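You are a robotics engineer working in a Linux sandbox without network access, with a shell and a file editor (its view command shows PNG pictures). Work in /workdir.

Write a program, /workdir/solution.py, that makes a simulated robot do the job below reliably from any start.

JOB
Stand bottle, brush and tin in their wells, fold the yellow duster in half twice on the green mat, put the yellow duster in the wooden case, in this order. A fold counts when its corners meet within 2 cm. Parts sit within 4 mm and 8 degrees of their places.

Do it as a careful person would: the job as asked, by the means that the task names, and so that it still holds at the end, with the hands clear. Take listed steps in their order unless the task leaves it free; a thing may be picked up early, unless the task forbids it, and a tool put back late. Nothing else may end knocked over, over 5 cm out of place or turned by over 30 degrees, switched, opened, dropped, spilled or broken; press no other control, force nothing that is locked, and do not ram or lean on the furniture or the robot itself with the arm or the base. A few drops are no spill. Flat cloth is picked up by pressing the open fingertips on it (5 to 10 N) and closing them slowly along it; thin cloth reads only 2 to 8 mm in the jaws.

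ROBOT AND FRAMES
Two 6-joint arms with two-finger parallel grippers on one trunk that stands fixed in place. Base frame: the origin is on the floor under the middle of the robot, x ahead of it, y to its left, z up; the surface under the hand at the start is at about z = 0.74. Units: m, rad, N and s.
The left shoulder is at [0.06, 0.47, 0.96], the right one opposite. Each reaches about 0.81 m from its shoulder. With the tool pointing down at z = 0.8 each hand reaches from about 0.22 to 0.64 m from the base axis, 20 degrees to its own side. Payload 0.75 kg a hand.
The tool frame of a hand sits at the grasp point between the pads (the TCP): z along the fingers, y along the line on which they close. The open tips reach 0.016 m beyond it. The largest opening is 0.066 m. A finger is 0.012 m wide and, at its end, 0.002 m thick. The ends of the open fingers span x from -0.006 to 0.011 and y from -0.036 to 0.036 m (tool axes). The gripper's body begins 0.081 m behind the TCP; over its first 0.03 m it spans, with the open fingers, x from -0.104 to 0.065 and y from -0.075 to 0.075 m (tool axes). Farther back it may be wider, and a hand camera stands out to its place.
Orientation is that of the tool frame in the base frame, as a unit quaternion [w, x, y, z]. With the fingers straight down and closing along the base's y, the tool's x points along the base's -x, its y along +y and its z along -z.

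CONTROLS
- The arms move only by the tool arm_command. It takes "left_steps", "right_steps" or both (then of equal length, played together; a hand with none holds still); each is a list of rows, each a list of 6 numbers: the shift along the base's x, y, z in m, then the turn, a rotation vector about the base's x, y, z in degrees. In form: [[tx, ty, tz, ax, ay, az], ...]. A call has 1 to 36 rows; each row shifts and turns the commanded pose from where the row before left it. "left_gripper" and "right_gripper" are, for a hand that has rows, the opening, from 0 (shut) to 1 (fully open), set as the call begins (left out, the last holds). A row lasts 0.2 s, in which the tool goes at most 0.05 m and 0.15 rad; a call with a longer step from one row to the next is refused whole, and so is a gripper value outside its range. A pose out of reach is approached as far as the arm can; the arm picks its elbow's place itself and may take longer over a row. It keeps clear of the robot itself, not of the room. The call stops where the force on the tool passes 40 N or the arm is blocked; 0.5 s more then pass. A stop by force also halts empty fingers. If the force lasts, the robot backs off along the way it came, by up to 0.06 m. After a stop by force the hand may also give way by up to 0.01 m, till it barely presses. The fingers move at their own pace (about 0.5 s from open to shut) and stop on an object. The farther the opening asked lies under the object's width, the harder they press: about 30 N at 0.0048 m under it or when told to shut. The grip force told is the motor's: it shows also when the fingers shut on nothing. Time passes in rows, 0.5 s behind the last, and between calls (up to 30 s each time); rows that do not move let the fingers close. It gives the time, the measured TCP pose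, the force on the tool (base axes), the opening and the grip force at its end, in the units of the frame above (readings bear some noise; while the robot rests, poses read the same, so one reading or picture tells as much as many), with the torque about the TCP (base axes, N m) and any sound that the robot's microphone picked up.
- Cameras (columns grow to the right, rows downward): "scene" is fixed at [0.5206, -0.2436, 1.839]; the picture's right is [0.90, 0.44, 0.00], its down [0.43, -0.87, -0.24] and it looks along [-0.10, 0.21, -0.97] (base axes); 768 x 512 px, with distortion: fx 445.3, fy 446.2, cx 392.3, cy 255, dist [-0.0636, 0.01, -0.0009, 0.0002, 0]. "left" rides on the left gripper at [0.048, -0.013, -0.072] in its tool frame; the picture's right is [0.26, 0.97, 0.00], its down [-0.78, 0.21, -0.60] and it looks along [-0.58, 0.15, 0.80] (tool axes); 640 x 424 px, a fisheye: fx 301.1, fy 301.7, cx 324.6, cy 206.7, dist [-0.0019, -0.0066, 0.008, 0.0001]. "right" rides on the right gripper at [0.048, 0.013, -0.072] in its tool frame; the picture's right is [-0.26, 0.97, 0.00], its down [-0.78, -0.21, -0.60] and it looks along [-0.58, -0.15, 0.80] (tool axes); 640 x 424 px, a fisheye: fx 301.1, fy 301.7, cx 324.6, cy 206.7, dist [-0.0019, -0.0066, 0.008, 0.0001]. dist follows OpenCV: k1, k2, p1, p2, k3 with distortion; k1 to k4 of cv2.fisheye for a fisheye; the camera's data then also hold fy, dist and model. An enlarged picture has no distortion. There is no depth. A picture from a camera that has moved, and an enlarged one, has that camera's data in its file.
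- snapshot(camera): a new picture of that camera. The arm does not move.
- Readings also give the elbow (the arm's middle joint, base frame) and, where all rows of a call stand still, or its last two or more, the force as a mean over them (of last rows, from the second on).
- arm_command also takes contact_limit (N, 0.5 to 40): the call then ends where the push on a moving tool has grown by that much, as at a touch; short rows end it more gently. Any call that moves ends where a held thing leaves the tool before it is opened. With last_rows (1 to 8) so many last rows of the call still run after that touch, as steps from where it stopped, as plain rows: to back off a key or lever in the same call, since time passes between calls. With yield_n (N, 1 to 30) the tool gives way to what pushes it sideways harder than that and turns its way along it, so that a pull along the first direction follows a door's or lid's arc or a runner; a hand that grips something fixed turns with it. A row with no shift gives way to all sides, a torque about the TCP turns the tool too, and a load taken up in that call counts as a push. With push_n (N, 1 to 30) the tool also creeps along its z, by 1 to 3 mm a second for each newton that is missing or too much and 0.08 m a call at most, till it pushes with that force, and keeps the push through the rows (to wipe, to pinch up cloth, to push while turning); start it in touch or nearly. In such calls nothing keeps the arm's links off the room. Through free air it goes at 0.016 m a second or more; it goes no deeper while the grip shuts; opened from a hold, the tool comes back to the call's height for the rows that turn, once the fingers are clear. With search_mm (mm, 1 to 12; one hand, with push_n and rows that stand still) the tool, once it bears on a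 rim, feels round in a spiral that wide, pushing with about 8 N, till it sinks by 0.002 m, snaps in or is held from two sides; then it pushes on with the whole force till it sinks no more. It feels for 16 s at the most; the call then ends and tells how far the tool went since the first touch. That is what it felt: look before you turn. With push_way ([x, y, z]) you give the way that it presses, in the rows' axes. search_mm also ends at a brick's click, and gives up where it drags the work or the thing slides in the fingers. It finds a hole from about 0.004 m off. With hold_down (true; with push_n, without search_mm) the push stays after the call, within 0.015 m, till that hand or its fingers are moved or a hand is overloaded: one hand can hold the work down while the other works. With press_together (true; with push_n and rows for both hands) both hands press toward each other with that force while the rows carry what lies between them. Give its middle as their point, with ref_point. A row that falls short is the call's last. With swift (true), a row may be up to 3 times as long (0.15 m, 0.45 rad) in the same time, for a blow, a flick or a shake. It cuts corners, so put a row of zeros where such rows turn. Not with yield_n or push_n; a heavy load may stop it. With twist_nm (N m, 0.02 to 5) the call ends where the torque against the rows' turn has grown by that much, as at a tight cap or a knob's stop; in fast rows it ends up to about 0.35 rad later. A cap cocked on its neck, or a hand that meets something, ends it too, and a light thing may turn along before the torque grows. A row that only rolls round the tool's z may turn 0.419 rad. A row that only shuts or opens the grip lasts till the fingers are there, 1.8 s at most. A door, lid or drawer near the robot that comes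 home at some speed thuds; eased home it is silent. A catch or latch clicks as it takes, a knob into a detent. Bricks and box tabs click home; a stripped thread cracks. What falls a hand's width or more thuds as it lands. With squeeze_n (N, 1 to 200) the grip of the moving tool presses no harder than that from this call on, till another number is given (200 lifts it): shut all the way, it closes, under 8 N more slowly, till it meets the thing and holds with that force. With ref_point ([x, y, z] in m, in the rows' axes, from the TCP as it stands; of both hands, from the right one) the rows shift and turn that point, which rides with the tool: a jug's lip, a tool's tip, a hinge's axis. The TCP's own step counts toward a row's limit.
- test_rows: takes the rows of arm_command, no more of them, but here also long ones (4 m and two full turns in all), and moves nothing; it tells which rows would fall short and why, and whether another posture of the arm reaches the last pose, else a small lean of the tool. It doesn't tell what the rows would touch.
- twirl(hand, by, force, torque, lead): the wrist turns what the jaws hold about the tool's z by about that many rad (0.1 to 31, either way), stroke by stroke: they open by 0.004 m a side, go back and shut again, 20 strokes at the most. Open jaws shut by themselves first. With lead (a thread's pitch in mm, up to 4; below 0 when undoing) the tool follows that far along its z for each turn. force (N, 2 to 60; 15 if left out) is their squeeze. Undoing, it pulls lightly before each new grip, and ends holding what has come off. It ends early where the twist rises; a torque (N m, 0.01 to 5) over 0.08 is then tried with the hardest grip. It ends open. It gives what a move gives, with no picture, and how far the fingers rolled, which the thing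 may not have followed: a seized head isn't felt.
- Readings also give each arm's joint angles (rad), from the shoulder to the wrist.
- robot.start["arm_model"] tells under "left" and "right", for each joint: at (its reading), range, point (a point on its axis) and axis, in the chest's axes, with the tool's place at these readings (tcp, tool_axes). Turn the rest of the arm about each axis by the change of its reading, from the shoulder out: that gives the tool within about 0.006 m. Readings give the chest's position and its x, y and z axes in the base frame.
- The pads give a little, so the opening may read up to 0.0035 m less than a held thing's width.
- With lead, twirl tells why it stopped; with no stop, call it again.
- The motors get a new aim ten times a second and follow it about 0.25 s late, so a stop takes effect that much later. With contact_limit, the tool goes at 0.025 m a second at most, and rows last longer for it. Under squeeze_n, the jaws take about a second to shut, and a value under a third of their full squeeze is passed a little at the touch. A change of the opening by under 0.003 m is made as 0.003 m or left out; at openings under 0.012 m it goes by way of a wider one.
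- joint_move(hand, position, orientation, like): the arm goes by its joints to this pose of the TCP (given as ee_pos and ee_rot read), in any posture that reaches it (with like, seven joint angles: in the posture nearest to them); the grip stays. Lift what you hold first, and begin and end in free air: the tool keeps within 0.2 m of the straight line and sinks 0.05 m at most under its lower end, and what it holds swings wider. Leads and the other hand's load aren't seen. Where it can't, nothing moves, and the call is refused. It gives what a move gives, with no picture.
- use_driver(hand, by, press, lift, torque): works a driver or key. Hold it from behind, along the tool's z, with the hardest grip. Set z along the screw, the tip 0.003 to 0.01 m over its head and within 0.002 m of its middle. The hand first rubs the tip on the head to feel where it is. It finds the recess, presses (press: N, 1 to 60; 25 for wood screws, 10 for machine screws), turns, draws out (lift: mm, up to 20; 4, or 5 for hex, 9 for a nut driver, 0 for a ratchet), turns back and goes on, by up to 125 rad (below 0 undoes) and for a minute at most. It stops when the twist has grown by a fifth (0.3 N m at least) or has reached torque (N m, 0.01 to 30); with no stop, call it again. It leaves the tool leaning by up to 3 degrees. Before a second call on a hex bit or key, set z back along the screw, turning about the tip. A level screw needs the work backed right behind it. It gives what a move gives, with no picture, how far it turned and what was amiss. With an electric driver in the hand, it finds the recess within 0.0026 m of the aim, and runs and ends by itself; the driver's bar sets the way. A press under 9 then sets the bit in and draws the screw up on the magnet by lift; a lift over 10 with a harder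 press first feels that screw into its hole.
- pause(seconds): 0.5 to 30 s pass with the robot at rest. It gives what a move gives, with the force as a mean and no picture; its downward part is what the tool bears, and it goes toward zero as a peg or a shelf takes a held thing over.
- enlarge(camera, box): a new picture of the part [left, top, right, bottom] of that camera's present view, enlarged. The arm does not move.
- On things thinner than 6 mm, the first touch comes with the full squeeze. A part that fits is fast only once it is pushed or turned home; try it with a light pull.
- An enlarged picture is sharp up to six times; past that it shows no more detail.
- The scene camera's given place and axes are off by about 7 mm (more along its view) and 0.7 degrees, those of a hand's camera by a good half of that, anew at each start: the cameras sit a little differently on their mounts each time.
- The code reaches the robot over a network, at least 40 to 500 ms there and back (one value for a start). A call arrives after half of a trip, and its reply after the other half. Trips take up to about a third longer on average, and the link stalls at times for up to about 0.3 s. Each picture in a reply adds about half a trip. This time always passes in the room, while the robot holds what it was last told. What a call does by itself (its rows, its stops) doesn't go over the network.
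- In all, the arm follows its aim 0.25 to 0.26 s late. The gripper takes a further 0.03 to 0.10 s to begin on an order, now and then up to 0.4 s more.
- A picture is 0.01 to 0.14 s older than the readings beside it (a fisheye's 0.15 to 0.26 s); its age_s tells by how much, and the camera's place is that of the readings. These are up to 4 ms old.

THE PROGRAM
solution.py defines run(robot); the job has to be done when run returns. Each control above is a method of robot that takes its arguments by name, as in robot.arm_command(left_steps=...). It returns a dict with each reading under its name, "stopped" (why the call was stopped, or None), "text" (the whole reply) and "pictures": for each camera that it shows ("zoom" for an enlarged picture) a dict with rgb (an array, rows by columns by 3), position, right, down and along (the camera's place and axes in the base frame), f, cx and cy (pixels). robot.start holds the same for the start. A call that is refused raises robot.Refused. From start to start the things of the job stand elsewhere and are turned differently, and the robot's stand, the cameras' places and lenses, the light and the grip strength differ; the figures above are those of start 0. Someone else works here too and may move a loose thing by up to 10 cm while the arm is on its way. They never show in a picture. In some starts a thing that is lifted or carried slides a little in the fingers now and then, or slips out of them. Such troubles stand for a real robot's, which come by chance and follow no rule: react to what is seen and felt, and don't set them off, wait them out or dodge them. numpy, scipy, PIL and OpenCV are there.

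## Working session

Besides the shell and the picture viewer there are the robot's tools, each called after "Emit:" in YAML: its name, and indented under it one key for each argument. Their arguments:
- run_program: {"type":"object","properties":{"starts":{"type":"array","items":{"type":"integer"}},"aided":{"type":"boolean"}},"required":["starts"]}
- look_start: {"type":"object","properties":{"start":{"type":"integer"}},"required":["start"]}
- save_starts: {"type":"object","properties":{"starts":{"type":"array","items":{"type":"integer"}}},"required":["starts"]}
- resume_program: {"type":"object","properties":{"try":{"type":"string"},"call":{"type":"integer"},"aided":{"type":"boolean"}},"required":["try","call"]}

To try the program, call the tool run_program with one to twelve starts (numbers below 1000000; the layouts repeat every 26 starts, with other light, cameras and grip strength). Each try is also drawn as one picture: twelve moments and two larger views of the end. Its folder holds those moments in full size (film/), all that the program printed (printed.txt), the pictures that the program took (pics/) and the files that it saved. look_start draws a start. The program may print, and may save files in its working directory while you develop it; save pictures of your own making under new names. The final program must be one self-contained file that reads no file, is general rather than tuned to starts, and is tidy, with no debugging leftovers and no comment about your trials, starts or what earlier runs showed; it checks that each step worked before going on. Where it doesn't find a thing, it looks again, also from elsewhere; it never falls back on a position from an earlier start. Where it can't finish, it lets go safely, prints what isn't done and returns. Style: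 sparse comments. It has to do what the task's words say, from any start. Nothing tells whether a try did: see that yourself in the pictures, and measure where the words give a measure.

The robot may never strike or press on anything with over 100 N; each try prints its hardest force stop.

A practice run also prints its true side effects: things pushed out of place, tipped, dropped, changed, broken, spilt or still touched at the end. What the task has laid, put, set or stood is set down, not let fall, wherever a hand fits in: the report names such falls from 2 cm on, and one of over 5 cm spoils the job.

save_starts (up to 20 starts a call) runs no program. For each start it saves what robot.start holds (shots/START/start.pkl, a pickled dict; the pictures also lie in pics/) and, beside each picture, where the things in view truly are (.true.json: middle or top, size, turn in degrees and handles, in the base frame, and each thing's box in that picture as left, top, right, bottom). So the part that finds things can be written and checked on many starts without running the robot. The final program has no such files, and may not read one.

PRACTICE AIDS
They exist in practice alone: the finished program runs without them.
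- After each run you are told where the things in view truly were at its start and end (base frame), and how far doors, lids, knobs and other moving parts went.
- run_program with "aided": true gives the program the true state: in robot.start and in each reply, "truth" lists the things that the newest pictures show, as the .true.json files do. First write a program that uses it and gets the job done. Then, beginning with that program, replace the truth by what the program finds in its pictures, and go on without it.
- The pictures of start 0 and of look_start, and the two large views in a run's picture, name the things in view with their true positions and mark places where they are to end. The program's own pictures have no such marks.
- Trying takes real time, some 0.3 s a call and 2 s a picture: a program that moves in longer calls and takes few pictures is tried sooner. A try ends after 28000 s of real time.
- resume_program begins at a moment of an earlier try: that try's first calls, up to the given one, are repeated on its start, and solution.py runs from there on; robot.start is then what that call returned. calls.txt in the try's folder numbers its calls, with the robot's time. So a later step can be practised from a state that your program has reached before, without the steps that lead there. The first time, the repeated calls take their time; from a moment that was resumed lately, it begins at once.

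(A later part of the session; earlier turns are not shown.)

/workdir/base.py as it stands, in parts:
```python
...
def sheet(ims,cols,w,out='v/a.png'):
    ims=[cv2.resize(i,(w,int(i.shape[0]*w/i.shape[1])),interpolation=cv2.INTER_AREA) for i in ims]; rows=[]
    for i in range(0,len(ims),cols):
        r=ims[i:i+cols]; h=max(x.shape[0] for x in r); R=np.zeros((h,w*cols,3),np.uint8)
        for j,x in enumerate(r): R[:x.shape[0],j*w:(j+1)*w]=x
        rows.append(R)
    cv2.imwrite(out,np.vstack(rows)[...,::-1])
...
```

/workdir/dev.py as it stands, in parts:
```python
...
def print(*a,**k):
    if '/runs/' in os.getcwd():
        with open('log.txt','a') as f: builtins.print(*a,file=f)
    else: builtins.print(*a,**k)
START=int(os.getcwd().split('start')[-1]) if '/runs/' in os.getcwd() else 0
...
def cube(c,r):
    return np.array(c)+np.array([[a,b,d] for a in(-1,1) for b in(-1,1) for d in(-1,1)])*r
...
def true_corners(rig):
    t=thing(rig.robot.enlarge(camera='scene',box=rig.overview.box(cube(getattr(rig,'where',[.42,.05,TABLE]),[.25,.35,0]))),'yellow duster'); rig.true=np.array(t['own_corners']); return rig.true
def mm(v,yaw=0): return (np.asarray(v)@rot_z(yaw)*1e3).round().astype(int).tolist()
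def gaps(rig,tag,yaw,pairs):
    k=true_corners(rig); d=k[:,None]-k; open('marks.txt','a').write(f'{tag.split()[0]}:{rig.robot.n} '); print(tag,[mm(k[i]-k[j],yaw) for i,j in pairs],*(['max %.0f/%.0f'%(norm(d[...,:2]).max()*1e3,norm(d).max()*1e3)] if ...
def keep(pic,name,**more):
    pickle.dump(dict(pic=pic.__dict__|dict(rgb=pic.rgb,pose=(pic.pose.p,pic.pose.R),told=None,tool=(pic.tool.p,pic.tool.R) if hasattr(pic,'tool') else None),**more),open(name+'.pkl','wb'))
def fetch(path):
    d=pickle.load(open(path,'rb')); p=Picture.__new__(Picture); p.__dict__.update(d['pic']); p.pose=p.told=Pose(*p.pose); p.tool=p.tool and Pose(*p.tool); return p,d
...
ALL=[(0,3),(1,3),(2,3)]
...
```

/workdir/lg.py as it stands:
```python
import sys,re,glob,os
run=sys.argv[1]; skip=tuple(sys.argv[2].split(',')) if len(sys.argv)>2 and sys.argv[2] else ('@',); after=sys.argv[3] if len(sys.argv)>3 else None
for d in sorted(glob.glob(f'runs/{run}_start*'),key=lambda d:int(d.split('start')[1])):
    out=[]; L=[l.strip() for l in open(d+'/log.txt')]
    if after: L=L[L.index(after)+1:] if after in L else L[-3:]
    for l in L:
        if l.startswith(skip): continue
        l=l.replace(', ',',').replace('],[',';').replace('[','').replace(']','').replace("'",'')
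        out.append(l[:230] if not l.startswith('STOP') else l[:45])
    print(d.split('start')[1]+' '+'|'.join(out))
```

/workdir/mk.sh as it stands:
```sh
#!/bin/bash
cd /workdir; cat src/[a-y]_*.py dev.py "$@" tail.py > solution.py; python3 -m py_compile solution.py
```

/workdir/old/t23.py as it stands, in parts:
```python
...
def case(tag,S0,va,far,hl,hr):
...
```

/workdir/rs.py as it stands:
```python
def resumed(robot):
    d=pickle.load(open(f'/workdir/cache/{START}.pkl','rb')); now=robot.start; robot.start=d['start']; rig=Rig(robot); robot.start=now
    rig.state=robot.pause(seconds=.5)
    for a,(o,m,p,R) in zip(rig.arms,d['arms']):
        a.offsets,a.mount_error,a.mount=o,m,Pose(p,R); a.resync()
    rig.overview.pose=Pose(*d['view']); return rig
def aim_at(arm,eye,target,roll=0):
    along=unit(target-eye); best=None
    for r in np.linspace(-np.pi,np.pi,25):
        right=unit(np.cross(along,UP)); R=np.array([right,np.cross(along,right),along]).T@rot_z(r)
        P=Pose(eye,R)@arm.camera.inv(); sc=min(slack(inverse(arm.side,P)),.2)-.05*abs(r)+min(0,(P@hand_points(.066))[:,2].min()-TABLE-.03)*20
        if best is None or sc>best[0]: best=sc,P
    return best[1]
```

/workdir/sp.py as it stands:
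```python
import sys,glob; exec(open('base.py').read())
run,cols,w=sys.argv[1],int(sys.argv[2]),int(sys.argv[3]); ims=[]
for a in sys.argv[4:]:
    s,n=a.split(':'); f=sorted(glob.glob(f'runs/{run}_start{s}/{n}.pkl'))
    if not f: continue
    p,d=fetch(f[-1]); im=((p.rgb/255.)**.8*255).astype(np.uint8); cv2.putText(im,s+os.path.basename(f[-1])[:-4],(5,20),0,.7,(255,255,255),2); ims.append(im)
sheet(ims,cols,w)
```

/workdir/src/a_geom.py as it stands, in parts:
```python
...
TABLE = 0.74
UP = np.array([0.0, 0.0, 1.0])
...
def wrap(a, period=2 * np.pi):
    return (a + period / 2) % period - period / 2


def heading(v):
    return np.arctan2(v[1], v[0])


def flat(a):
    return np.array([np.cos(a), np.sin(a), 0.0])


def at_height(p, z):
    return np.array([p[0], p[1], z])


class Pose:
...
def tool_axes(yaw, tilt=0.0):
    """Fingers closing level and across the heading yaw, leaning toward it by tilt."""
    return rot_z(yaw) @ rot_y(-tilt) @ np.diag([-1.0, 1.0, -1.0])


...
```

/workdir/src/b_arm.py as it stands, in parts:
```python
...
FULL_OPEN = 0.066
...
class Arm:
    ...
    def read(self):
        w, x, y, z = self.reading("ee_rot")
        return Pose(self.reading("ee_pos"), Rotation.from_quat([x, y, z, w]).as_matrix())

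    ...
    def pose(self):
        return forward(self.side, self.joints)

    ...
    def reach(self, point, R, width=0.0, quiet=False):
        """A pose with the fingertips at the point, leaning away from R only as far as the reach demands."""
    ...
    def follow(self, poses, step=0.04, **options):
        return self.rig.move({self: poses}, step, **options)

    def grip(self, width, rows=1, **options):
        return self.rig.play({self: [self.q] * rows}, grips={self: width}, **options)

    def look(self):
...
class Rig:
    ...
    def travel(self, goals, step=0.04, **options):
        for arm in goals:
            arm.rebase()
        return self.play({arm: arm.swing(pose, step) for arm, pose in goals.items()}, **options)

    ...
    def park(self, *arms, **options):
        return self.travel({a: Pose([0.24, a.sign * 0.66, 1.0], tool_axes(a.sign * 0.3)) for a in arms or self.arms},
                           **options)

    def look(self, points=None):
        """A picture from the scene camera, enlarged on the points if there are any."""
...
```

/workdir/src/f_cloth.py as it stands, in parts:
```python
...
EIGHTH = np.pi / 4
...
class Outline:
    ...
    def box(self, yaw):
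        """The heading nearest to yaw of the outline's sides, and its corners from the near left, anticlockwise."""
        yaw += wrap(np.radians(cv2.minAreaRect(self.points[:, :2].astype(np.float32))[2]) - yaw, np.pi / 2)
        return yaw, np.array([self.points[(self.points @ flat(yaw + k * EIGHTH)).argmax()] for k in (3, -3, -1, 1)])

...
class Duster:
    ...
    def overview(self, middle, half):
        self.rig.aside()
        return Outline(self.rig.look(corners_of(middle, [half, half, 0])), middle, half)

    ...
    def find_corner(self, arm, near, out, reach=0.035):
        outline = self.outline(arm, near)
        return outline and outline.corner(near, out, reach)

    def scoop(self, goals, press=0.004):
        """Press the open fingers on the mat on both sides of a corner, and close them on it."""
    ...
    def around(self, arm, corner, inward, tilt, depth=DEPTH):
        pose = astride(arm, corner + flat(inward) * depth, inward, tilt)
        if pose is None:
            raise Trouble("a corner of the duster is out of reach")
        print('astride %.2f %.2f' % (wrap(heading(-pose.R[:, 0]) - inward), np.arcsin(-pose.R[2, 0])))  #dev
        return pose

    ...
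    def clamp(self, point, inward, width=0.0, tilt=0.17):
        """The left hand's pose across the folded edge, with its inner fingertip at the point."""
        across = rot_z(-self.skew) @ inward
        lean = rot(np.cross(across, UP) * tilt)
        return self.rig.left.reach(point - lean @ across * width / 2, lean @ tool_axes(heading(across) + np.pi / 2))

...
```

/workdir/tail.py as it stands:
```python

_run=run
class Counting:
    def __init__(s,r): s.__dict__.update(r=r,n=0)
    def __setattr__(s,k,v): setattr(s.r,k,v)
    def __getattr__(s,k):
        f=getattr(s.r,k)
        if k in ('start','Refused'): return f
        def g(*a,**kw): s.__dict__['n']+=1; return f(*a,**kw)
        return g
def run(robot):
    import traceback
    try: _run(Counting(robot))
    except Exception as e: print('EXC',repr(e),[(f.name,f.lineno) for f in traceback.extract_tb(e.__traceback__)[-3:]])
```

```bash
cd /workdir && grep -v ^land runs/083_start2/log.txt | tr -d ' '; python3 sp.py 083 4 400 2:s0 2:s1 2:s2 2:s3 2:s4 2:s5 2:s6
```

```text
0[[2,10,0],[22,22,1],[16,23,2]]max31/31
(-60,-55)(-7,-12)6.3tip[-3,-12][[0,0],[0,-1],[1,-13],[0,0]]max30
(-60,-60)(-7,-12)7.5tip[-5,-12][[1,-1],[-4,-6],[-4,-5],[1,-1]]max23
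(-30,-30)(7,12)4.3tip[6,12][[3,7],[5,9],[7,7],[3,7]]max25
(-35,-30)(12,0)4.9tip[13,-1][[0,0],[3,0],[12,-4],[0,0]]max28
(-70,-30)(-12,0)6.4tip[-15,-1][[-1,0],[-11,1],[-18,5],[-1,1]]max21
(-30,-70)(0,-12)4.0tip[2,-12][[3,-3],[13,-18],[14,-21],[1,-1]]max30
(-30,-30)(0,12)5.0tip[-1,13][[-2,13],[-1,13],[1,14],[-2,12]]max32
```

View /workdir/v/a.png

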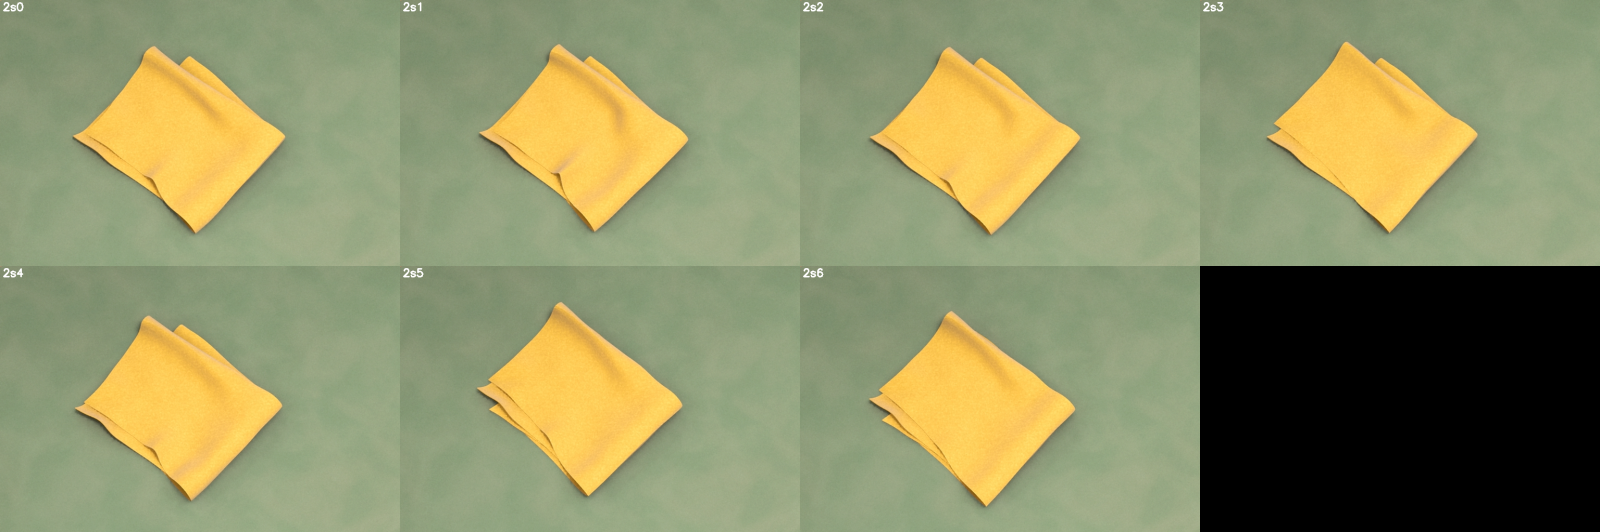

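```bash
cd /workdir && for r in $(ls runs | cut -d_ -f1 | sort -u); do n=$(cat runs/${r}_*/log.txt 2>/dev/null | grep -c '^CASE'); [ "$n" -gt 0 ] && [ $r \< 079 ] && { echo "== $r $(grep -h -A1 'def stow' runs/${r}_*/solution.py | head -2 | tr -s ' ' | tr '\n' ' ' | cut -c1-170)"; for d in runs/${r}_*; do grep -q '^CASE' $d/log.txt && grep -hE '^(pat|MAT|shut [0-9.]+ \[\[|CASE|lifted|up3)' $d/log.txt | tr -d ' ' | sed 's/\],\[/;/g; s/[][]//g' | tr '\n' '|' | cut -c1-200 && echo; done | grep -v '^$'; }; done 2>/dev/null | head -70
```

```text
== 016 
liftedw0.0035,0.0349357,-130,741;310,-127,741;334,-154,741;348,-162,741top0.789open0.2AD33BC36max52|CASEw0.0307,0.0349474,122,747;417,161,746;435,135,746;442,128,746top0.777open0.22AD33BC32max69|
liftedw0.0027,0.0349378,-50,741;287,-63,741;309,-117,741;323,-52,741top0.776open0.29AD55BC58max96|CASEw0.0298,0.0349491,132,746;407,121,746;432,61,752;448,131,745top0.78open0.31AD43BC65max93|
liftedw0.0023,0.035292,-15,741;344,-99,742;351,-122,741;302,-29,754top0.783open0.28AD22BC24max122|CASEw0.0186,0.035425,211,746;475,117,754;483,110,776;432,195,754top0.776open0.3AD19BC24max120|
liftedw0.0016,0.0349310,39,745;301,-245,741;308,-261,741;302,19,741top0.765open0.44AD22BC17max300|CASEw0.0298,0.0349401,236,746;437,11,741;446,-34,741;594,133,762top0.791open0.42AD219BC46max274|
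liftedw0.0024,0.0347284,-27,741;311,-120,748;323,-167,741;466,-105,743top0.784open0.36AD198BC49max198|CASEw0.0304,0.0347491,195,746;421,139,746;471,73,741;598,147,771top0.78open0.33AD120BC83max179|
liftedw0.0059,0.035274,-22,741;304,-105,741;325,-122,741;288,-18,750top0.771open0.28AD17BC27max112|CASEw0.0304,0.035431,181,746;432,92,746;460,63,746;437,180,751top0.778open0.3AD8BC40max122|
liftedw0.002,0.0347262,-28,741;294,-94,741;374,-156,741;355,-93,741top0.784open0.31AD113BC101max170|CASEw0.03,0.0347491,140,754;448,133,746;518,-3,741;461,50,745top0.789open0.33AD95BC153max153|
liftedw0.0032,0.0349484,-69,741;390,-188,741;438,-133,741;457,-18,741top0.814open0.27AD58BC73max183|CASEw0.0301,0.0349479,58,741;380,69,741;483,72,741;535,186,747top0.797open0.26AD140BC103max194|
liftedw0.0078,0.0351310,-94,741;296,-107,742;280,-131,741;281,-44,752top0.783open0.27AD59BC29max88|CASEw0.03,0.0351431,185,746;470,146,746;445,129,747;422,223,754top0.778open0.3AD40BC30max97|
liftedw0.0013,0.0351319,-58,740;300,-111,741;335,-135,741;345,-53,741top0.779open0.29AD26BC42max83|CASEw0.0304,0.0351507,140,767;495,77,768;490,-5,741;583,40,774top0.802open0.36AD126BC86max148|
liftedw0.0025,0.0349274,8,745;316,-130,741;333,-132,741;320,29,746top0.78open0.3AD51BC17max162|CASEw0.0295,0.0349432,191,749;423,61,762;453,42,772;489,193,762top0.785open0.34AD58BC37max156|
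liftedw0.0023,0.0346343,-9,745;290,-132,741;443,-9,741;310,-68,745top0.796open0.33AD68BC196max196|CASEw0.0303,0.0346493,249,747;491,73,784;551,230,746;439,195,755top0.807open0.33AD77BC172max180|
== 018 
liftedw0.0013,0.0019453,52,774;412,-217,765;631,-271,741;683,14,743top0.788open0.94AD235BC227max370|liftedw0.0032,0.0026325,-67,772;494,-254,744;497,-263,741;328,-66,760top0.782open0.44AD12BC10max263|
liftedw0.0019,0.0370,-18,758;362,-294,741;613,-306,741;607,-17,743top0.76open0.98AD237BC251max377|liftedw0.0,0.0017506,10,746;416,-135,749;524,-143,741;359,-96,742top0.825open0.32AD181BC109max181|lift
liftedw0.0015,0.0011387,3,757;471,-269,773;705,-209,741;624,69,743top0.773open1.0AD246BC244max383|liftedw0.0015,0.0015339,-58,769;459,-257,742;461,-270,741;342,-58,764top0.78open0.47AD6BC13max246|lift
liftedw0.0018,0.0016440,13,757;407,-264,770;642,-305,741;676,-18,743top0.77open0.95AD238BC240max377|liftedw0.0018,0.0021561,51,779;396,-111,753;371,-156,749;479,-2,741top0.779open0.28AD105BC52max283|l
liftedw0.0014,0.001387,6,763;464,-270,759;701,-210,741;624,69,743top0.763open1.0AD246BC245max382|liftedw0.0282,0.001322,-51,773;487,-275,741;490,-277,741;320,-46,741top0.78open0.53AD32BC4max287|lifted
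liftedw0.0013,0.0390,-27,807;357,-298,741;610,-321,741;621,-32,743top0.814open0.99AD240BC254max375|liftedw0.0017,0.0023273,76,743;233,-14,789;423,-148,756;292,32,741top0.8open0.36AD48BC235max270|lifte
liftedw0.0016,0.0013342,-7,756;408,-284,768;646,-235,741;579,46,743top0.771open0.99AD243BC244max380|liftedw0.0419,0.0016339,-30,772;458,-260,748;456,-270,741;333,-29,774top0.781open0.52AD6BC12max273|l
liftedw0.0017,0.0375,-18,759;364,-301,741;618,-308,741;615,-18,743top0.759open1.0AD241BC254max379|liftedw0.0023,0.0019321,41,741;302,-67,741;490,-162,741;292,-5,763top0.805open0.34AD59BC211max264|lift
liftedw0.0015,0.0005346,-11,773;406,-281,775;640,-241,741;578,42,743top0.775open0.99AD240BC240max375|liftedw0.0023,0.0213318,-9,746;461,-233,747;466,-258,741;315,-17,741top0.792open0.46AD10BC26max290|
== 019 
CASEw0.0499,0.0448329,-8,741;289,-5,743;427,-95,741;428,-54,741top0.796open0.3AD109BC165max165|
CASEw0.0502,0.0399306,11,753;309,8,741;304,17,753;321,9,750top0.775open0.26AD15BC16max19|
CASEw0.0503,0.0446310,10,751;331,25,741;311,20,754;408,-70,741top0.795open0.17AD127BC24max133|
CASEw0.0499,0.0396319,179,741;349,34,741;396,85,741;318,2,741top0.752open0.29AD177BC69max177|
CASEw0.0501,0.0454406,-81,741;303,42,748;297,-31,744;445,-178,741top0.776open0.38AD105BC73max262|
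CASEw0.0502,0.0452365,-23,741;318,-6,741;423,-54,744;328,-49,741top0.796open0.26AD45BC115max115|
CASEw0.0502,0.0446318,-96,742;303,-16,753;353,-89,743;324,-86,741top0.784open0.27AD12BC89max89|
CASEw0.0502,0.0448296,135,747;314,-7,744;366,-87,741;304,-12,753top0.785open0.29AD147BC95max233|
CASEw0.0495,0.0445443,-135,746;323,30,755;313,4,760;403,-138,741top0.778open0.32AD40BC28max204|
CASEw0.0502,0.0395368,-83,741;461,-91,743;312,16,746;362,-74,741top0.782open0.34AD11BC183max183|
CASEw0.0499,0.0398384,-11,741;312,14,746;420,-184,741;372,-54,741top0.788open0.33AD45BC226max226|
CASEw0.05,0.0451312,3,763;346,2,745;320,11,741;475,-111,741top0.79open0.23AD200BC28max200|
== 020 
CASEw0.0576,0.0422308,-8,772;326,-10,744;329,0,741;328,-26,764top0.78open0.21AD28BC11max38|
CASEw0.0586,0.042337,11,757;321,6,741;378,-98,741;343,-17,753top0.787open0.24AD29BC119max119|
CASEw0.0576,0.0422345,-6,749;373,-179,746;306,-11,746;309,-33,756top0.784open0.28AD46BC181max181|
CASEw0.0578,0.0498401,-136,748;378,-161,741;476,-81,743;426,-105,751top0.788open0.25AD40BC127max127|
CASEw0.0579,0.0414330,-2,757;329,-4,751;376,-53,741;426,-76,755top0.777open0.26AD121BC69max121|
CASEw0.0578,0.0498312,-10,759;279,-54,752;303,-9,756;317,-14,756top0.774open0.23AD7BC51max55|
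CASEw0.0581,0.05461,-147,741;353,-196,745;476,-140,741;409,-219,744top0.795open0.23AD89BC135max135|
CASEw0.0583,0.0502336,21,749;324,15,751;361,-7,741;354,6,744top0.774open0.23AD24BC44max44|
== 021 
CASEw0.0538,0.0397357,368,747;399,310,756;394,407,783;400,201,763top0.783open0.27AD173BC101max207|
CASEw0.054,0.0397403,187,787;375,389,779;391,351,770;359,220,746top0.787open0.33AD69BC42max204|
CASEw0.0543,0.0405395,168,754;363,377,771;376,381,756;413,169,766top0.787open0.29AD22BC20max215|
CASEw0.0539,0.0402338,392,762;365,386,781;355,365,770;352,224,748top0.783open0.23AD169BC26max169|
CASEw0.0542,0.0403408,209,761;378,382,776;395,383,762;383,246,746top0.776open0.31AD47BC22max176|
CASEw0.0541,0.0403412,173,788;370,352,760;398,347,771;418,236,752top0.788open0.31AD73BC30max186|
CASEw0.0545,0.0396444,198,786;379,355,781;403,346,772;435,221,753top0.791open0.3AD41BC27max170|
CASEw0.0538,0.0398347,377,754;355,364,794;349,360,769;398,170,782top0.795open0.27AD215BC26max215|
CASEw0.0544,0.0398410,342,746;371,351,755;348,365,777;354,416,758top0.808open0.16AD94BC35max94|
== 022 
CASEw0.0538,0.0403360,370,757;400,375,785;386,369,785;384,198,788top0.789open0.25AD176BC15max178|
CASEw0.0088,0.0399375,251,746;354,505,741;343,497,741;394,241,746top0.794open0.32AD21BC14max267|
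CASEw0.0536,0.0401449,155,741;366,368,747;359,352,753;454,148,741top0.797open0.31AD9BC18max237|
CASEw0.054,0.04380,369,753;374,389,750;370,380,746;473,281,746top0.803open0.2AD128BC11max147|
CASEw0.0541,0.0399367,367,749;376,420,762;355,385,759;470,266,773top0.802open0.19AD146BC41max181|
CASEw0.0536,0.0404368,380,750;360,362,765;380,371,761;417,177,759top0.789open0.26AD209BC22max209|
== 024 
CASEw0.0538,0.0496532,182,741;502,317,746;336,390,769;505,217,747top0.785open0.37AD45BC183max287|
CASEw0.0542,0.0504500,237,742;369,416,758;368,416,771;469,237,740top0.784open0.35AD31BC13max224|
CASEw0.0538,0.0502533,229,741;370,416,751;388,413,746;497,228,741top0.785open0.31AD36BC19max248|
CASEw0.0544,0.0505368,397,751;369,408,762;376,401,773;480,263,749top0.787open0.23AD175BC15max183|
CASEw0.0544,0.0502370,407,753;345,363,746;385,425,768;460,198,759top0.788open0.29AD228BC77max239|
CASEw0.0541,0.0502467,224,741;365,400,776;393,349,768;445,202,749top0.797open0.26AD32BC59max215|
CASEw0.0544,0.0506526,215,785;391,397,749;357,386,750;447,301,746top0.797open0.26AD123BC36max243|
```

```bash
cd /workdir && for r in $(ls runs | cut -d_ -f1 | sort -u | awk '$1>"030" && $1<"079"'); do n=$(cat runs/${r}_*/log.txt 2>/dev/null | grep -c '^CASE'); [ "$n" -gt 0 ] && { echo -n "$r $(grep -h -A1 'def stow' runs/${r}_*/solution.py | sed -n 2p | tr -s ' ' | cut -c1-75): "; for d in runs/${r}_*; do grep -q '^CASE' $d/log.txt && grep -hE '^(pat|MAT|e2|CASE).*max' $d/log.txt | tail -2 | sed 's/.*max *//; s/\/.*//' | tr '\n' '>' && echo -n ' '; done; echo; }; done 2>/dev/null | cut -c1-220 | head -30
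```

```text
031 : 47> 37> 229> 227> 123> 
036 : 27>38> 30>141> 51>53> 40>96> 299>149> 36>27> 221>231> 49>57> 47>86> 110>124> 
037 : 17>26> 211>143> 21>36> 256>154> 40>44> 214>172> 48>46> 42>28> 213>114> 31>35> 
053  """Take all four corners and draw the duster over the wall into the case.": 48>254> 11>240> 
056  """Take all four corners and draw the duster over the wall into the case.": 13>19> 
057  """Take all four corners and draw the duster over the wall into the case.": 27>240> 16>42> 26>225> 27>256> 290>265> 37>261> 
070  """Pinch the middle of the folded edge and draw the duster over the wall i: 214>142> 204>129> 
074  """Pinch the middle of the folded edge and draw the duster over the wall i: 31>29> 26>22> 30>47> 31>31> 46>57> 25>21> 
075  """Pinch the middle of the folded edge and draw the duster over the wall i: 19>14> 
076  """Pinch the middle of the folded edge and draw the duster over the wall i: 39>45> 33>34> 29>30> 41>47> 38>44> 35>36> 
```

```bash
cd /workdir && for s in 5 2 0; do cat runs/082_start$s/marks.txt; echo; done; cat >> rs.py <<'E'
def variant():
    f='/workdir/counter'; n=int(open(f).read()); open(f,'w').write(str(n+1)); return n
E
cat > e40.py <<'E'
def run(robot):
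    rig=resumed(robot); d=Duster(rig); L,R=rig.arms; rig.where=[.45,.3,TABLE]; V=variant()%5
    way=np.array([0,1.,0]); middle=np.array([.37,.52,TABLE]); d.skew=wrap(-heading(-L.pose.R[:,0])); d.skew={5:.58,2:.41,0:.24}[START]
    k0=true_corners(rig).copy()
    prof=[[(-.12,.042,.3),(.03,.042,.3),(.056,.016,.2)],
          [(-.12,.08,.45),(-.08,.095,.5),(-.03,.095,.5),(.02,.07,.45),(.045,.045,.35),(.056,.016,.2)],
          [(-.14,.09,.45),(-.12,.13,.5),(-.1,.17,.5),(-.075,.17,.5),(-.06,.125,.5),(-.02,.1,.5),(.02,.07,.45),(.045,.045,.35),(.056,.016,.2)],
          [(-.12,.06,.45),(0,.06,.45),(.045,.045,.35),(.056,.016,.2)],
          [(-.12,.042,.7),(.03,.042,.7),(.056,.02,.6)]][V]
    L.follow([d.clamp(middle+way*a+UP*h,-way,0,l) for a,h,l in prof],.04 if V==3 else .012,holding=True,rest=1)
    L.grip(0.018, 5); L.follow([L.aim + UP * 0.02, L.aim + UP * 0.09], 0.01)
    k=true_corners(rig); print(V,[mm((k[i]-k[3])-(k0[i]-k0[3]),-np.pi/2)[:2] for i in range(3)]); rig.park(L); keep(rig.look(cube(middle,[.12,.12,0])),'case'); rig.travel({R:Pose([.35,-.1,.9],tool_axes(.5))})
E
echo 0 > counter; ./mk.sh rs.py e40.py
```

```text
h1:41 e1:44 up2:65 held:69 e2:73 iron:88 MAT:98 shut:114 turned:118 CASE:124 
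h1:41 e1:44 up2:66 held:70 e2:74 iron:90 MAT:100 shut:116 turned:120 CASE:126 
h1:42 e1:45 up2:66 held:70 e2:74 iron:90 MAT:100 shut:117 turned:120 CASE:126 
```

Emit:
resume_program:
  try: "082_start2"
  call: 120
  aided: true

```text
start 2: the program ran to its end; ended at 200 s after 9 calls; force stops 0; side effects: none; picture: runs/084_start2/film.png
truly, at the start (base frame, m): fluid bottle middle [0.62, 0.411, 0.782], turned -1.0 degrees; record brush middle [0.516, 0.405, 0.759], turned -2.0 degrees; putty tin middle [0.314, 0.382, 0.757], turned -145.0 degrees; yellow duster middle [0.555, -0.097, 0.74], its own corners [[0.384, 0.004, 0.741], [0.474, -0.271, 0.741], [0.717, -0.196, 0.741], [0.627, 0.078, 0.743]], 100% lying open; green mat top [0.435, 0.07, 0.74], turned 90.0 degrees; wooden case top [0.496, 0.21, 0.745], turned -90.0 degrees
truly, at the end (base frame, m): fluid bottle middle [0.621, 0.439, 0.782], turned -39.0 degrees; record brush middle [0.42, 0.642, 0.759], turned -1.0 degrees; putty tin middle [0.246, 0.42, 0.757], turned -33.0 degrees; yellow duster middle [0.368, 0.516, 0.748], its own corners [[0.41, 0.445, 0.746], [0.419, 0.422, 0.749], [0.444, 0.455, 0.746], [0.401, 0.45, 0.746]], 32% lying open; green mat top [0.435, 0.07, 0.74], turned 90.0 degrees; wooden case top [0.368, 0.522, 0.745], turned -91.0 degrees; wooden case middle [0.397, 0.522, 0.755], turned -91.0 degrees; scrap tray middle [0.49, -0.4, 0.752], turned -90.0 degrees
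```

Emit:
resume_program:
  try: "082_start2"
  call: 120
  aided: true

```text
start 2: the program ran to its end; ended at 201 s after 9 calls; force stops 0; side effects: none; picture: runs/085_start2/film.png
truly, at the start (base frame, m): fluid bottle middle [0.62, 0.411, 0.782], turned -1.0 degrees; record brush middle [0.516, 0.405, 0.759], turned -2.0 degrees; putty tin middle [0.314, 0.382, 0.757], turned -145.0 degrees; yellow duster middle [0.555, -0.097, 0.74], its own corners [[0.384, 0.004, 0.741], [0.474, -0.271, 0.741], [0.717, -0.196, 0.741], [0.627, 0.078, 0.743]], 100% lying open; green mat top [0.435, 0.07, 0.74], turned 90.0 degrees; wooden case top [0.496, 0.21, 0.745], turned -90.0 degrees
truly, at the end (base frame, m): fluid bottle middle [0.621, 0.439, 0.782], turned -39.0 degrees; record brush middle [0.42, 0.642, 0.759], turned -1.0 degrees; putty tin middle [0.246, 0.42, 0.757], turned -33.0 degrees; yellow duster middle [0.37, 0.515, 0.75], its own corners [[0.408, 0.438, 0.746], [0.413, 0.422, 0.767], [0.448, 0.462, 0.746], [0.414, 0.458, 0.746]], 32% lying open; green mat top [0.435, 0.07, 0.74], turned 90.0 degrees; wooden case top [0.368, 0.522, 0.745], turned -91.0 degrees; wooden case middle [0.397, 0.522, 0.755], turned -91.0 degrees; scrap tray middle [0.49, -0.4, 0.752], turned -90.0 degrees
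```

Emit:
resume_program:
  try: "082_start2"
  call: 120
  aided: true

```text
start 2: the program ran to its end; ended at 203 s after 9 calls; force stops 0; side effects: none; picture: runs/086_start2/film.png
truly, at the start (base frame, m): fluid bottle middle [0.62, 0.411, 0.782], turned -1.0 degrees; record brush middle [0.516, 0.405, 0.759], turned -2.0 degrees; putty tin middle [0.314, 0.382, 0.757], turned -145.0 degrees; yellow duster middle [0.555, -0.097, 0.74], its own corners [[0.384, 0.004, 0.741], [0.474, -0.271, 0.741], [0.717, -0.196, 0.741], [0.627, 0.078, 0.743]], 100% lying open; green mat top [0.435, 0.07, 0.74], turned 90.0 degrees; wooden case top [0.496, 0.21, 0.745], turned -90.0 degrees
truly, at the end (base frame, m): fluid bottle middle [0.621, 0.439, 0.782], turned -39.0 degrees; record brush middle [0.42, 0.642, 0.759], turned -1.0 degrees; putty tin middle [0.246, 0.42, 0.757], turned -33.0 degrees; yellow duster middle [0.359, 0.502, 0.759], its own corners [[0.361, 0.41, 0.779], [0.347, 0.398, 0.795], [0.413, 0.452, 0.75], [0.408, 0.466, 0.746]], 27% lying open; green mat top [0.435, 0.07, 0.74], turned 90.0 degrees; wooden case top [0.368, 0.522, 0.745], turned -91.0 degrees; wooden case middle [0.397, 0.522, 0.755], turned -91.0 degrees; scrap tray middle [0.49, -0.4, 0.752], turned -90.0 degrees
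```

Emit:
resume_program:
  try: "082_start2"
  call: 120
  aided: true

```text
start 2: the program ran to its end; ended at 198 s after 9 calls; force stops 0; side effects: none; picture: runs/087_start2/film.png
truly, at the start (base frame, m): fluid bottle middle [0.62, 0.411, 0.782], turned -1.0 degrees; record brush middle [0.516, 0.405, 0.759], turned -2.0 degrees; putty tin middle [0.314, 0.382, 0.757], turned -145.0 degrees; yellow duster middle [0.555, -0.097, 0.74], its own corners [[0.384, 0.004, 0.741], [0.474, -0.271, 0.741], [0.717, -0.196, 0.741], [0.627, 0.078, 0.743]], 100% lying open; green mat top [0.435, 0.07, 0.74], turned 90.0 degrees; wooden case top [0.496, 0.21, 0.745], turned -90.0 degrees
truly, at the end (base frame, m): fluid bottle middle [0.621, 0.439, 0.782], turned -39.0 degrees; record brush middle [0.42, 0.642, 0.759], turned -1.0 degrees; putty tin middle [0.246, 0.42, 0.757], turned -33.0 degrees; yellow duster middle [0.369, 0.516, 0.748], its own corners [[0.408, 0.444, 0.746], [0.418, 0.422, 0.753], [0.445, 0.454, 0.746], [0.401, 0.451, 0.746]], 32% lying open; green mat top [0.435, 0.07, 0.74], turned 90.0 degrees; wooden case top [0.368, 0.522, 0.745], turned -91.0 degrees; wooden case middle [0.397, 0.522, 0.755], turned -91.0 degrees; scrap tray middle [0.49, -0.4, 0.752], turned -90.0 degrees
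```

Emit:
resume_program:
  try: "082_start2"
  call: 120
  aided: true

```text
start 2: the program ran to its end; ended at 201 s after 9 calls; force stops 0; side effects: none; picture: runs/088_start2/film.png
truly, at the start (base frame, m): fluid bottle middle [0.62, 0.411, 0.782], turned -1.0 degrees; record brush middle [0.516, 0.405, 0.759], turned -2.0 degrees; putty tin middle [0.314, 0.382, 0.757], turned -145.0 degrees; yellow duster middle [0.555, -0.097, 0.74], its own corners [[0.384, 0.004, 0.741], [0.474, -0.271, 0.741], [0.717, -0.196, 0.741], [0.627, 0.078, 0.743]], 100% lying open; green mat top [0.435, 0.07, 0.74], turned 90.0 degrees; wooden case top [0.496, 0.21, 0.745], turned -90.0 degrees
truly, at the end (base frame, m): fluid bottle middle [0.621, 0.439, 0.782], turned -39.0 degrees; record brush middle [0.42, 0.642, 0.759], turned -1.0 degrees; putty tin middle [0.246, 0.42, 0.757], turned -33.0 degrees; yellow duster middle [0.366, 0.515, 0.748], its own corners [[0.406, 0.444, 0.746], [0.416, 0.422, 0.752], [0.445, 0.457, 0.746], [0.398, 0.449, 0.746]], 33% lying open; green mat top [0.435, 0.07, 0.74], turned 90.0 degrees; wooden case top [0.368, 0.522, 0.745], turned -91.0 degrees; wooden case middle [0.397, 0.522, 0.755], turned -91.0 degrees; scrap tray middle [0.49, -0.4, 0.752], turned -90.0 degrees
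```

```bash
cd /workdir; cat runs/08[4-8]_start2/log.txt | tr -d ' '; python3 - <<'E'
exec(open('base.py').read())
sheet([fetch(f)[0].rgb for f in sorted(glob.glob('runs/08[4-8]_start2/case.pkl'))]+[fetch('runs/082_start2/turned.pkl')[0].rgb],3,500)
E
```

```text
0[[2,0],[6,-3],[-9,16]]
1[[17,-15],[14,-22],[-8,7]]
2[[53,-56],[46,-82],[10,-22]]
3[[4,-2],[7,-4],[-7,17]]
4[[2,-1],[5,-3],[-12,20]]
```

View /workdir/v/a.png

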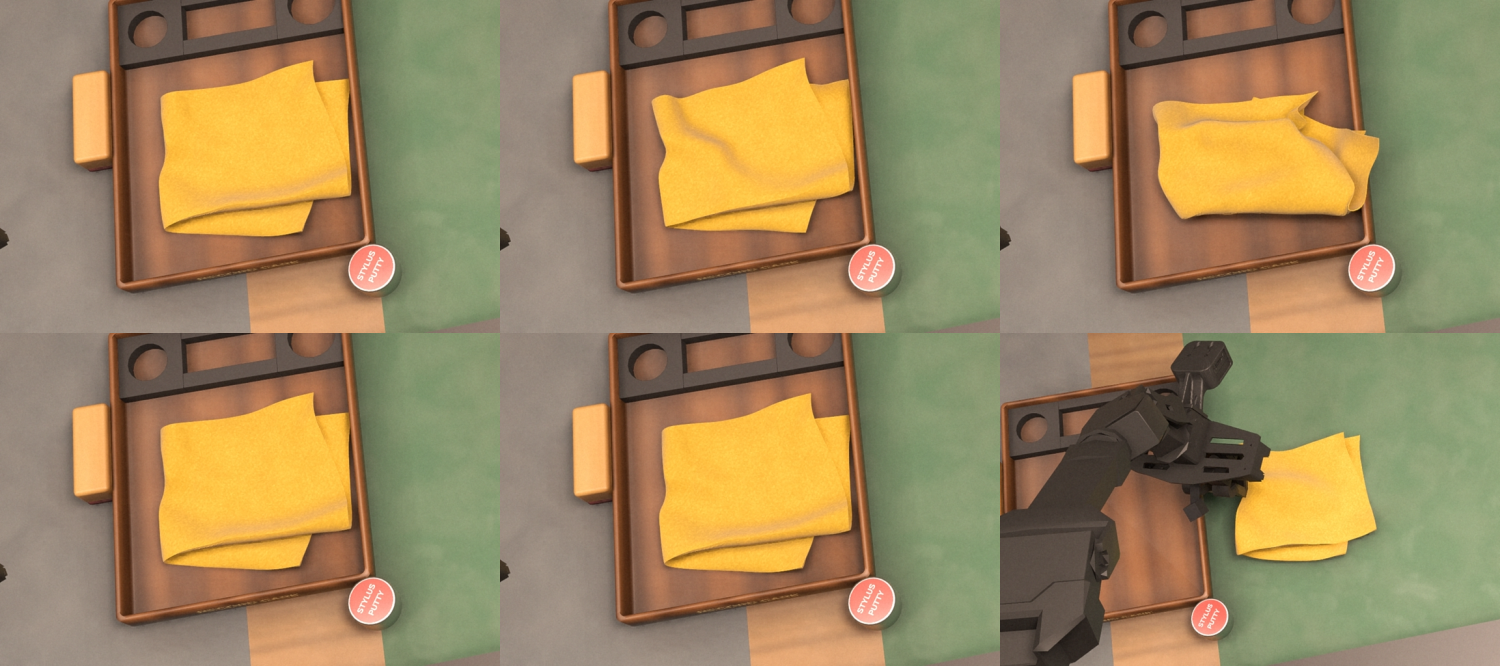

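```bash
cd /workdir && d=$(ls -d runs/037_* | head -1); sed -n '/^def run(robot)/,/^_run=run/p' $d/solution.py | cut -c1-230 | head -40; grep -l "k\[1\],unit" e*.py | head; grep -h "stow" e2*.py e3*.py | cut -c1-160 | sort | uniq | head
```

```text
def run(robot):
    rig,case=surveyed(robot); L,R=rig.arms
    V=[2,8,10,3,13,22,28,34,36,29,39,48].index(START); print('variant',V)
    home=np.array([.42,.38,TABLE]); slide(rig,case,home); d=Duster(rig)
    d.SLACK,d.WIDE=[(.008,.01),(.02,.004),(.032,-.003)][V%3]; d.FOLD=[.135,.130][V//3%2]; d.SIDE=.018; z=[.009,.013][V//6]
    yaw,k=d.overview(np.array([.5,-.17,TABLE]),.33).box(0)
    below,yaw=d.first_fold(k,yaw); gaps(rig,'e1',yaw,[(0,3),(1,2)])
    for a in rig.arms: keep(a.look(),'f'+a.side,true=rig.true,below=below[a],yaw=yaw)
    m=(below[L]+below[R])/2+flat(yaw)*.06
    yaw,k=d.overview(m,.22).box(yaw)
    G,s,v=d.second_fold(k[0],k[1]); m=G+(v-s)*.062; gaps(rig,'e2',heading(s),ALL); keep(L.look(),'x',true=rig.true); rig.aside(L)
    sweep(d,G,s,v,z); o=d.overview(m,.11); gaps(rig,'sw',heading(s),ALL)
    yaw,k=o.box(heading(s))
    transport(d,k[0],heading(k[2]-k[0]),home,2*(V%2))

_run=run
def run(robot):
    import traceback
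    try: _run(robot)
    except Exception as e: print('EXC',repr(e),[(f.name,f.lineno) for f in traceback.extract_tb(e.__traceback__)[-3:]])
    d.stow((k[0]+k[1])/2,flat(yaw),b.case); rig.park(); keep(rig.look(cube(b.case.p,[.17,.17,0])),'case')
    d.stow((k[0]+k[1])/2,flat(yaw),b.case); rig.park(L); rig.travel({R:Pose([.35,-.1,.9],tool_axes(.5))}); keep(rig.look(cube(b.case.p,[.17,.17,0])),'case')
    d.stow(k[3],unit(k[3]-k[1]),b.case); rig.park(); keep(rig.look(cube(b.case.p,[.17,.17,0])),'case')
```

```bash
cd /workdir && cat runs/082_start29/marks.txt; cat > e41.py <<'E'
def run(robot):
    rig=resumed(robot); d=Duster(rig); L,R=rig.arms; rig.where=[.45,.25,TABLE]; V=variant()
    yaw,k=d.overview(np.array([.5,.08,TABLE]),.15).box(.5); gaps(rig,'0',yaw,ALL)
    E=k[1]; inward=yaw+EIGHTH
    rig.travel({L:L.reach(E+flat(inward)*.02+UP*.05,tool_axes(inward,-.2))},grips={L:FULL_OPEN},rest=1)
    E2=d.find_corner(L,E,-flat(inward)); keep(d.pic,'E'); print(mm(E2-E)); E=E2
    P=d.around(L,E,inward,-.2,.024); L.follow([P+UP*.04]); d.scoop({L:P}); gaps(rig,'shut',yaw,ALL); keep(L.look(),'shut')
    at=at_height(L.tip,TABLE); facing=inward-np.pi; skew=wrap(heading(np.cross(P.R[:,1],UP))-inward,np.pi)
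    def pose(at,facing,h): return L.reach(at+UP*h,tool_axes(facing+np.pi+skew,0))
    L.follow([P+UP*.012],.008,free=False); at=at+flat(facing)*.015; L.follow([pose(at,facing,.03)],.008); gaps(rig,'up',yaw,ALL)
    route=[]; way=np.array([0,1.,0]); middle=np.array([.36,.52,TABLE])
    while at[1]<.35:
        lead=wrap(heading(middle+way*((at-middle)@way+.1)-at)-facing); lead=-.9 if lead>1.2 else np.clip(lead,-.9,.9)
        at,facing=at+flat(facing+lead)*.01,facing+.01*np.sin(lead)/.1; route.append(pose(at,facing,.03))
    L.follow(route,.012,holding=True,rest=1); gaps(rig,'turned',facing+np.pi-EIGHTH,ALL); keep(rig.look(cube(L.tip-way*.08,[.13,.13,0])),'turned'); route=[]
    while at[1]<.575:
        lead=0 if at[1]<.47 else wrap(heading(np.array([.42,.58,TABLE])-at)-facing)
        at,facing=at+flat(facing+lead)*.01,facing+.01*np.sin(lead)/.1; route.append(pose(at,facing,np.interp(at[1],[.35,.38,.55,.575],[.03,.05,.05,.03])))
    L.follow(route+[pose(at,facing,.012)],.012,holding=True,rest=1)
    L.grip(0.02, 5); L.follow([L.aim + UP * 0.02, L.aim + UP * 0.09], 0.01)
    gaps(rig,'CASE',facing+np.pi-EIGHTH,ALL); rig.park(L); keep(rig.look(cube(middle,[.12,.12,0])),'case'); rig.travel({R:Pose([.35,-.1,.9],tool_axes(.5))})
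E
./mk.sh rs.py e41.py
```

```text
h1:44 e1:47 up2:69 held:73 e2:77 iron:92 MAT:102 shut:118 turned:122 CASE:128 
```

Emit:
resume_program:
  try: "082_start2"
  call: 100
  aided: true

```text
start 2: the program ran to its end; ended at 205 s after 28 calls; force stops 0; side effects: none; picture: runs/089_start2/film.png
truly, at the start (base frame, m): fluid bottle middle [0.62, 0.411, 0.782], turned -1.0 degrees; record brush middle [0.516, 0.405, 0.759], turned -2.0 degrees; putty tin middle [0.314, 0.382, 0.757], turned -145.0 degrees; yellow duster middle [0.555, -0.097, 0.74], its own corners [[0.384, 0.004, 0.741], [0.474, -0.271, 0.741], [0.717, -0.196, 0.741], [0.627, 0.078, 0.743]], 100% lying open; green mat top [0.435, 0.07, 0.74], turned 90.0 degrees; wooden case top [0.496, 0.21, 0.745], turned -90.0 degrees
truly, at the end (base frame, m): fluid bottle middle [0.621, 0.439, 0.782], turned -39.0 degrees; record brush middle [0.42, 0.642, 0.759], turned -1.0 degrees; putty tin middle [0.246, 0.42, 0.757], turned -33.0 degrees; yellow duster middle [0.392, 0.524, 0.762], its own corners [[0.369, 0.447, 0.746], [0.35, 0.443, 0.746], [0.356, 0.441, 0.746], [0.349, 0.472, 0.746]], 20% lying open; green mat top [0.435, 0.07, 0.74], turned 90.0 degrees; wooden case top [0.368, 0.522, 0.745], turned -91.0 degrees; wooden case middle [0.397, 0.522, 0.755], turned -91.0 degrees; scrap tray middle [0.49, -0.4, 0.752], turned -90.0 degrees
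```

Emit:
resume_program:
  try: "082_start0"
  call: 100
  aided: true

```text
start 0: the program ran to its end; ended at 230 s after 28 calls; force stops 1, the hardest at 40 N; side effects: none; picture: runs/090_start0/film.png
truly, at the start (base frame, m): fluid bottle middle [0.514, 0.292, 0.782], turned -84.0 degrees; record brush middle [0.303, 0.301, 0.759], turned 68.0 degrees; putty tin middle [0.591, 0.306, 0.757], turned -131.0 degrees; yellow duster middle [0.525, -0.204, 0.74], its own corners [[0.407, -0.043, 0.741], [0.382, -0.331, 0.741], [0.634, -0.359, 0.741], [0.659, -0.071, 0.743]], 100% lying open; green mat top [0.435, -0.03, 0.74], turned 90.0 degrees; wooden case top [0.496, 0.11, 0.745], turned -90.0 degrees; wooden case middle [0.525, 0.11, 0.755], turned -90.0 degrees
truly, at the end (base frame, m): fluid bottle middle [0.466, 0.647, 0.782], turned 42.0 degrees; record brush middle [0.261, 0.329, 0.759], turned 99.0 degrees; putty tin middle [0.567, 0.535, 0.757], turned 89.0 degrees; yellow duster middle [0.391, 0.536, 0.755], its own corners [[0.37, 0.445, 0.751], [0.379, 0.455, 0.76], [0.371, 0.462, 0.753], [0.374, 0.456, 0.746]], 22% lying open; green mat top [0.435, -0.03, 0.74], turned 90.0 degrees; wooden case top [0.354, 0.529, 0.745], turned -91.0 degrees; wooden case middle [0.383, 0.528, 0.755], turned -91.0 degrees
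```

```bash
cd /workdir; for r in 089 090; do python3 lg.py $r land; done; python3 - <<'E'
exec(open('base.py').read())
sheet([fetch(f)[0].rgb for r in ('089','090') for n in ('E','shut','turned','case') for f in glob.glob(f'runs/{r}_*/{n}.pkl')],4,400)
E
```

```text
2 0 2,10,0;22,22,1;16,23,2 max 31/31|-3,1,0|astride 0.00 -0.36|scoop 2:2.7|shut 4,8,1;25,15,2;19,18,4 max 29/29|up 0,6,1;18,9,4;9,12,5 max 20/20|turned -2,3,0;14,2,5;5,5,6 max 16/17|CASE -8,31,0;11,27,0;6,31,0 max 32/32
0 0 6,7,4;-2,9,14;0,1,8 max 9/17|-3,-4,0|astride 0.00 -0.44|scoop 2:5.5|shut 11,5,4;1,5,19;4,-2,13 max 12/20|up 10,4,4;-3,3,14;-2,-9,7 max 17/18|turned 8,7,4;-4,0,11;-2,-11,6 max 21/21|CASE 8,9,5;-4,3,14;0,-7,7 max 17/17
```

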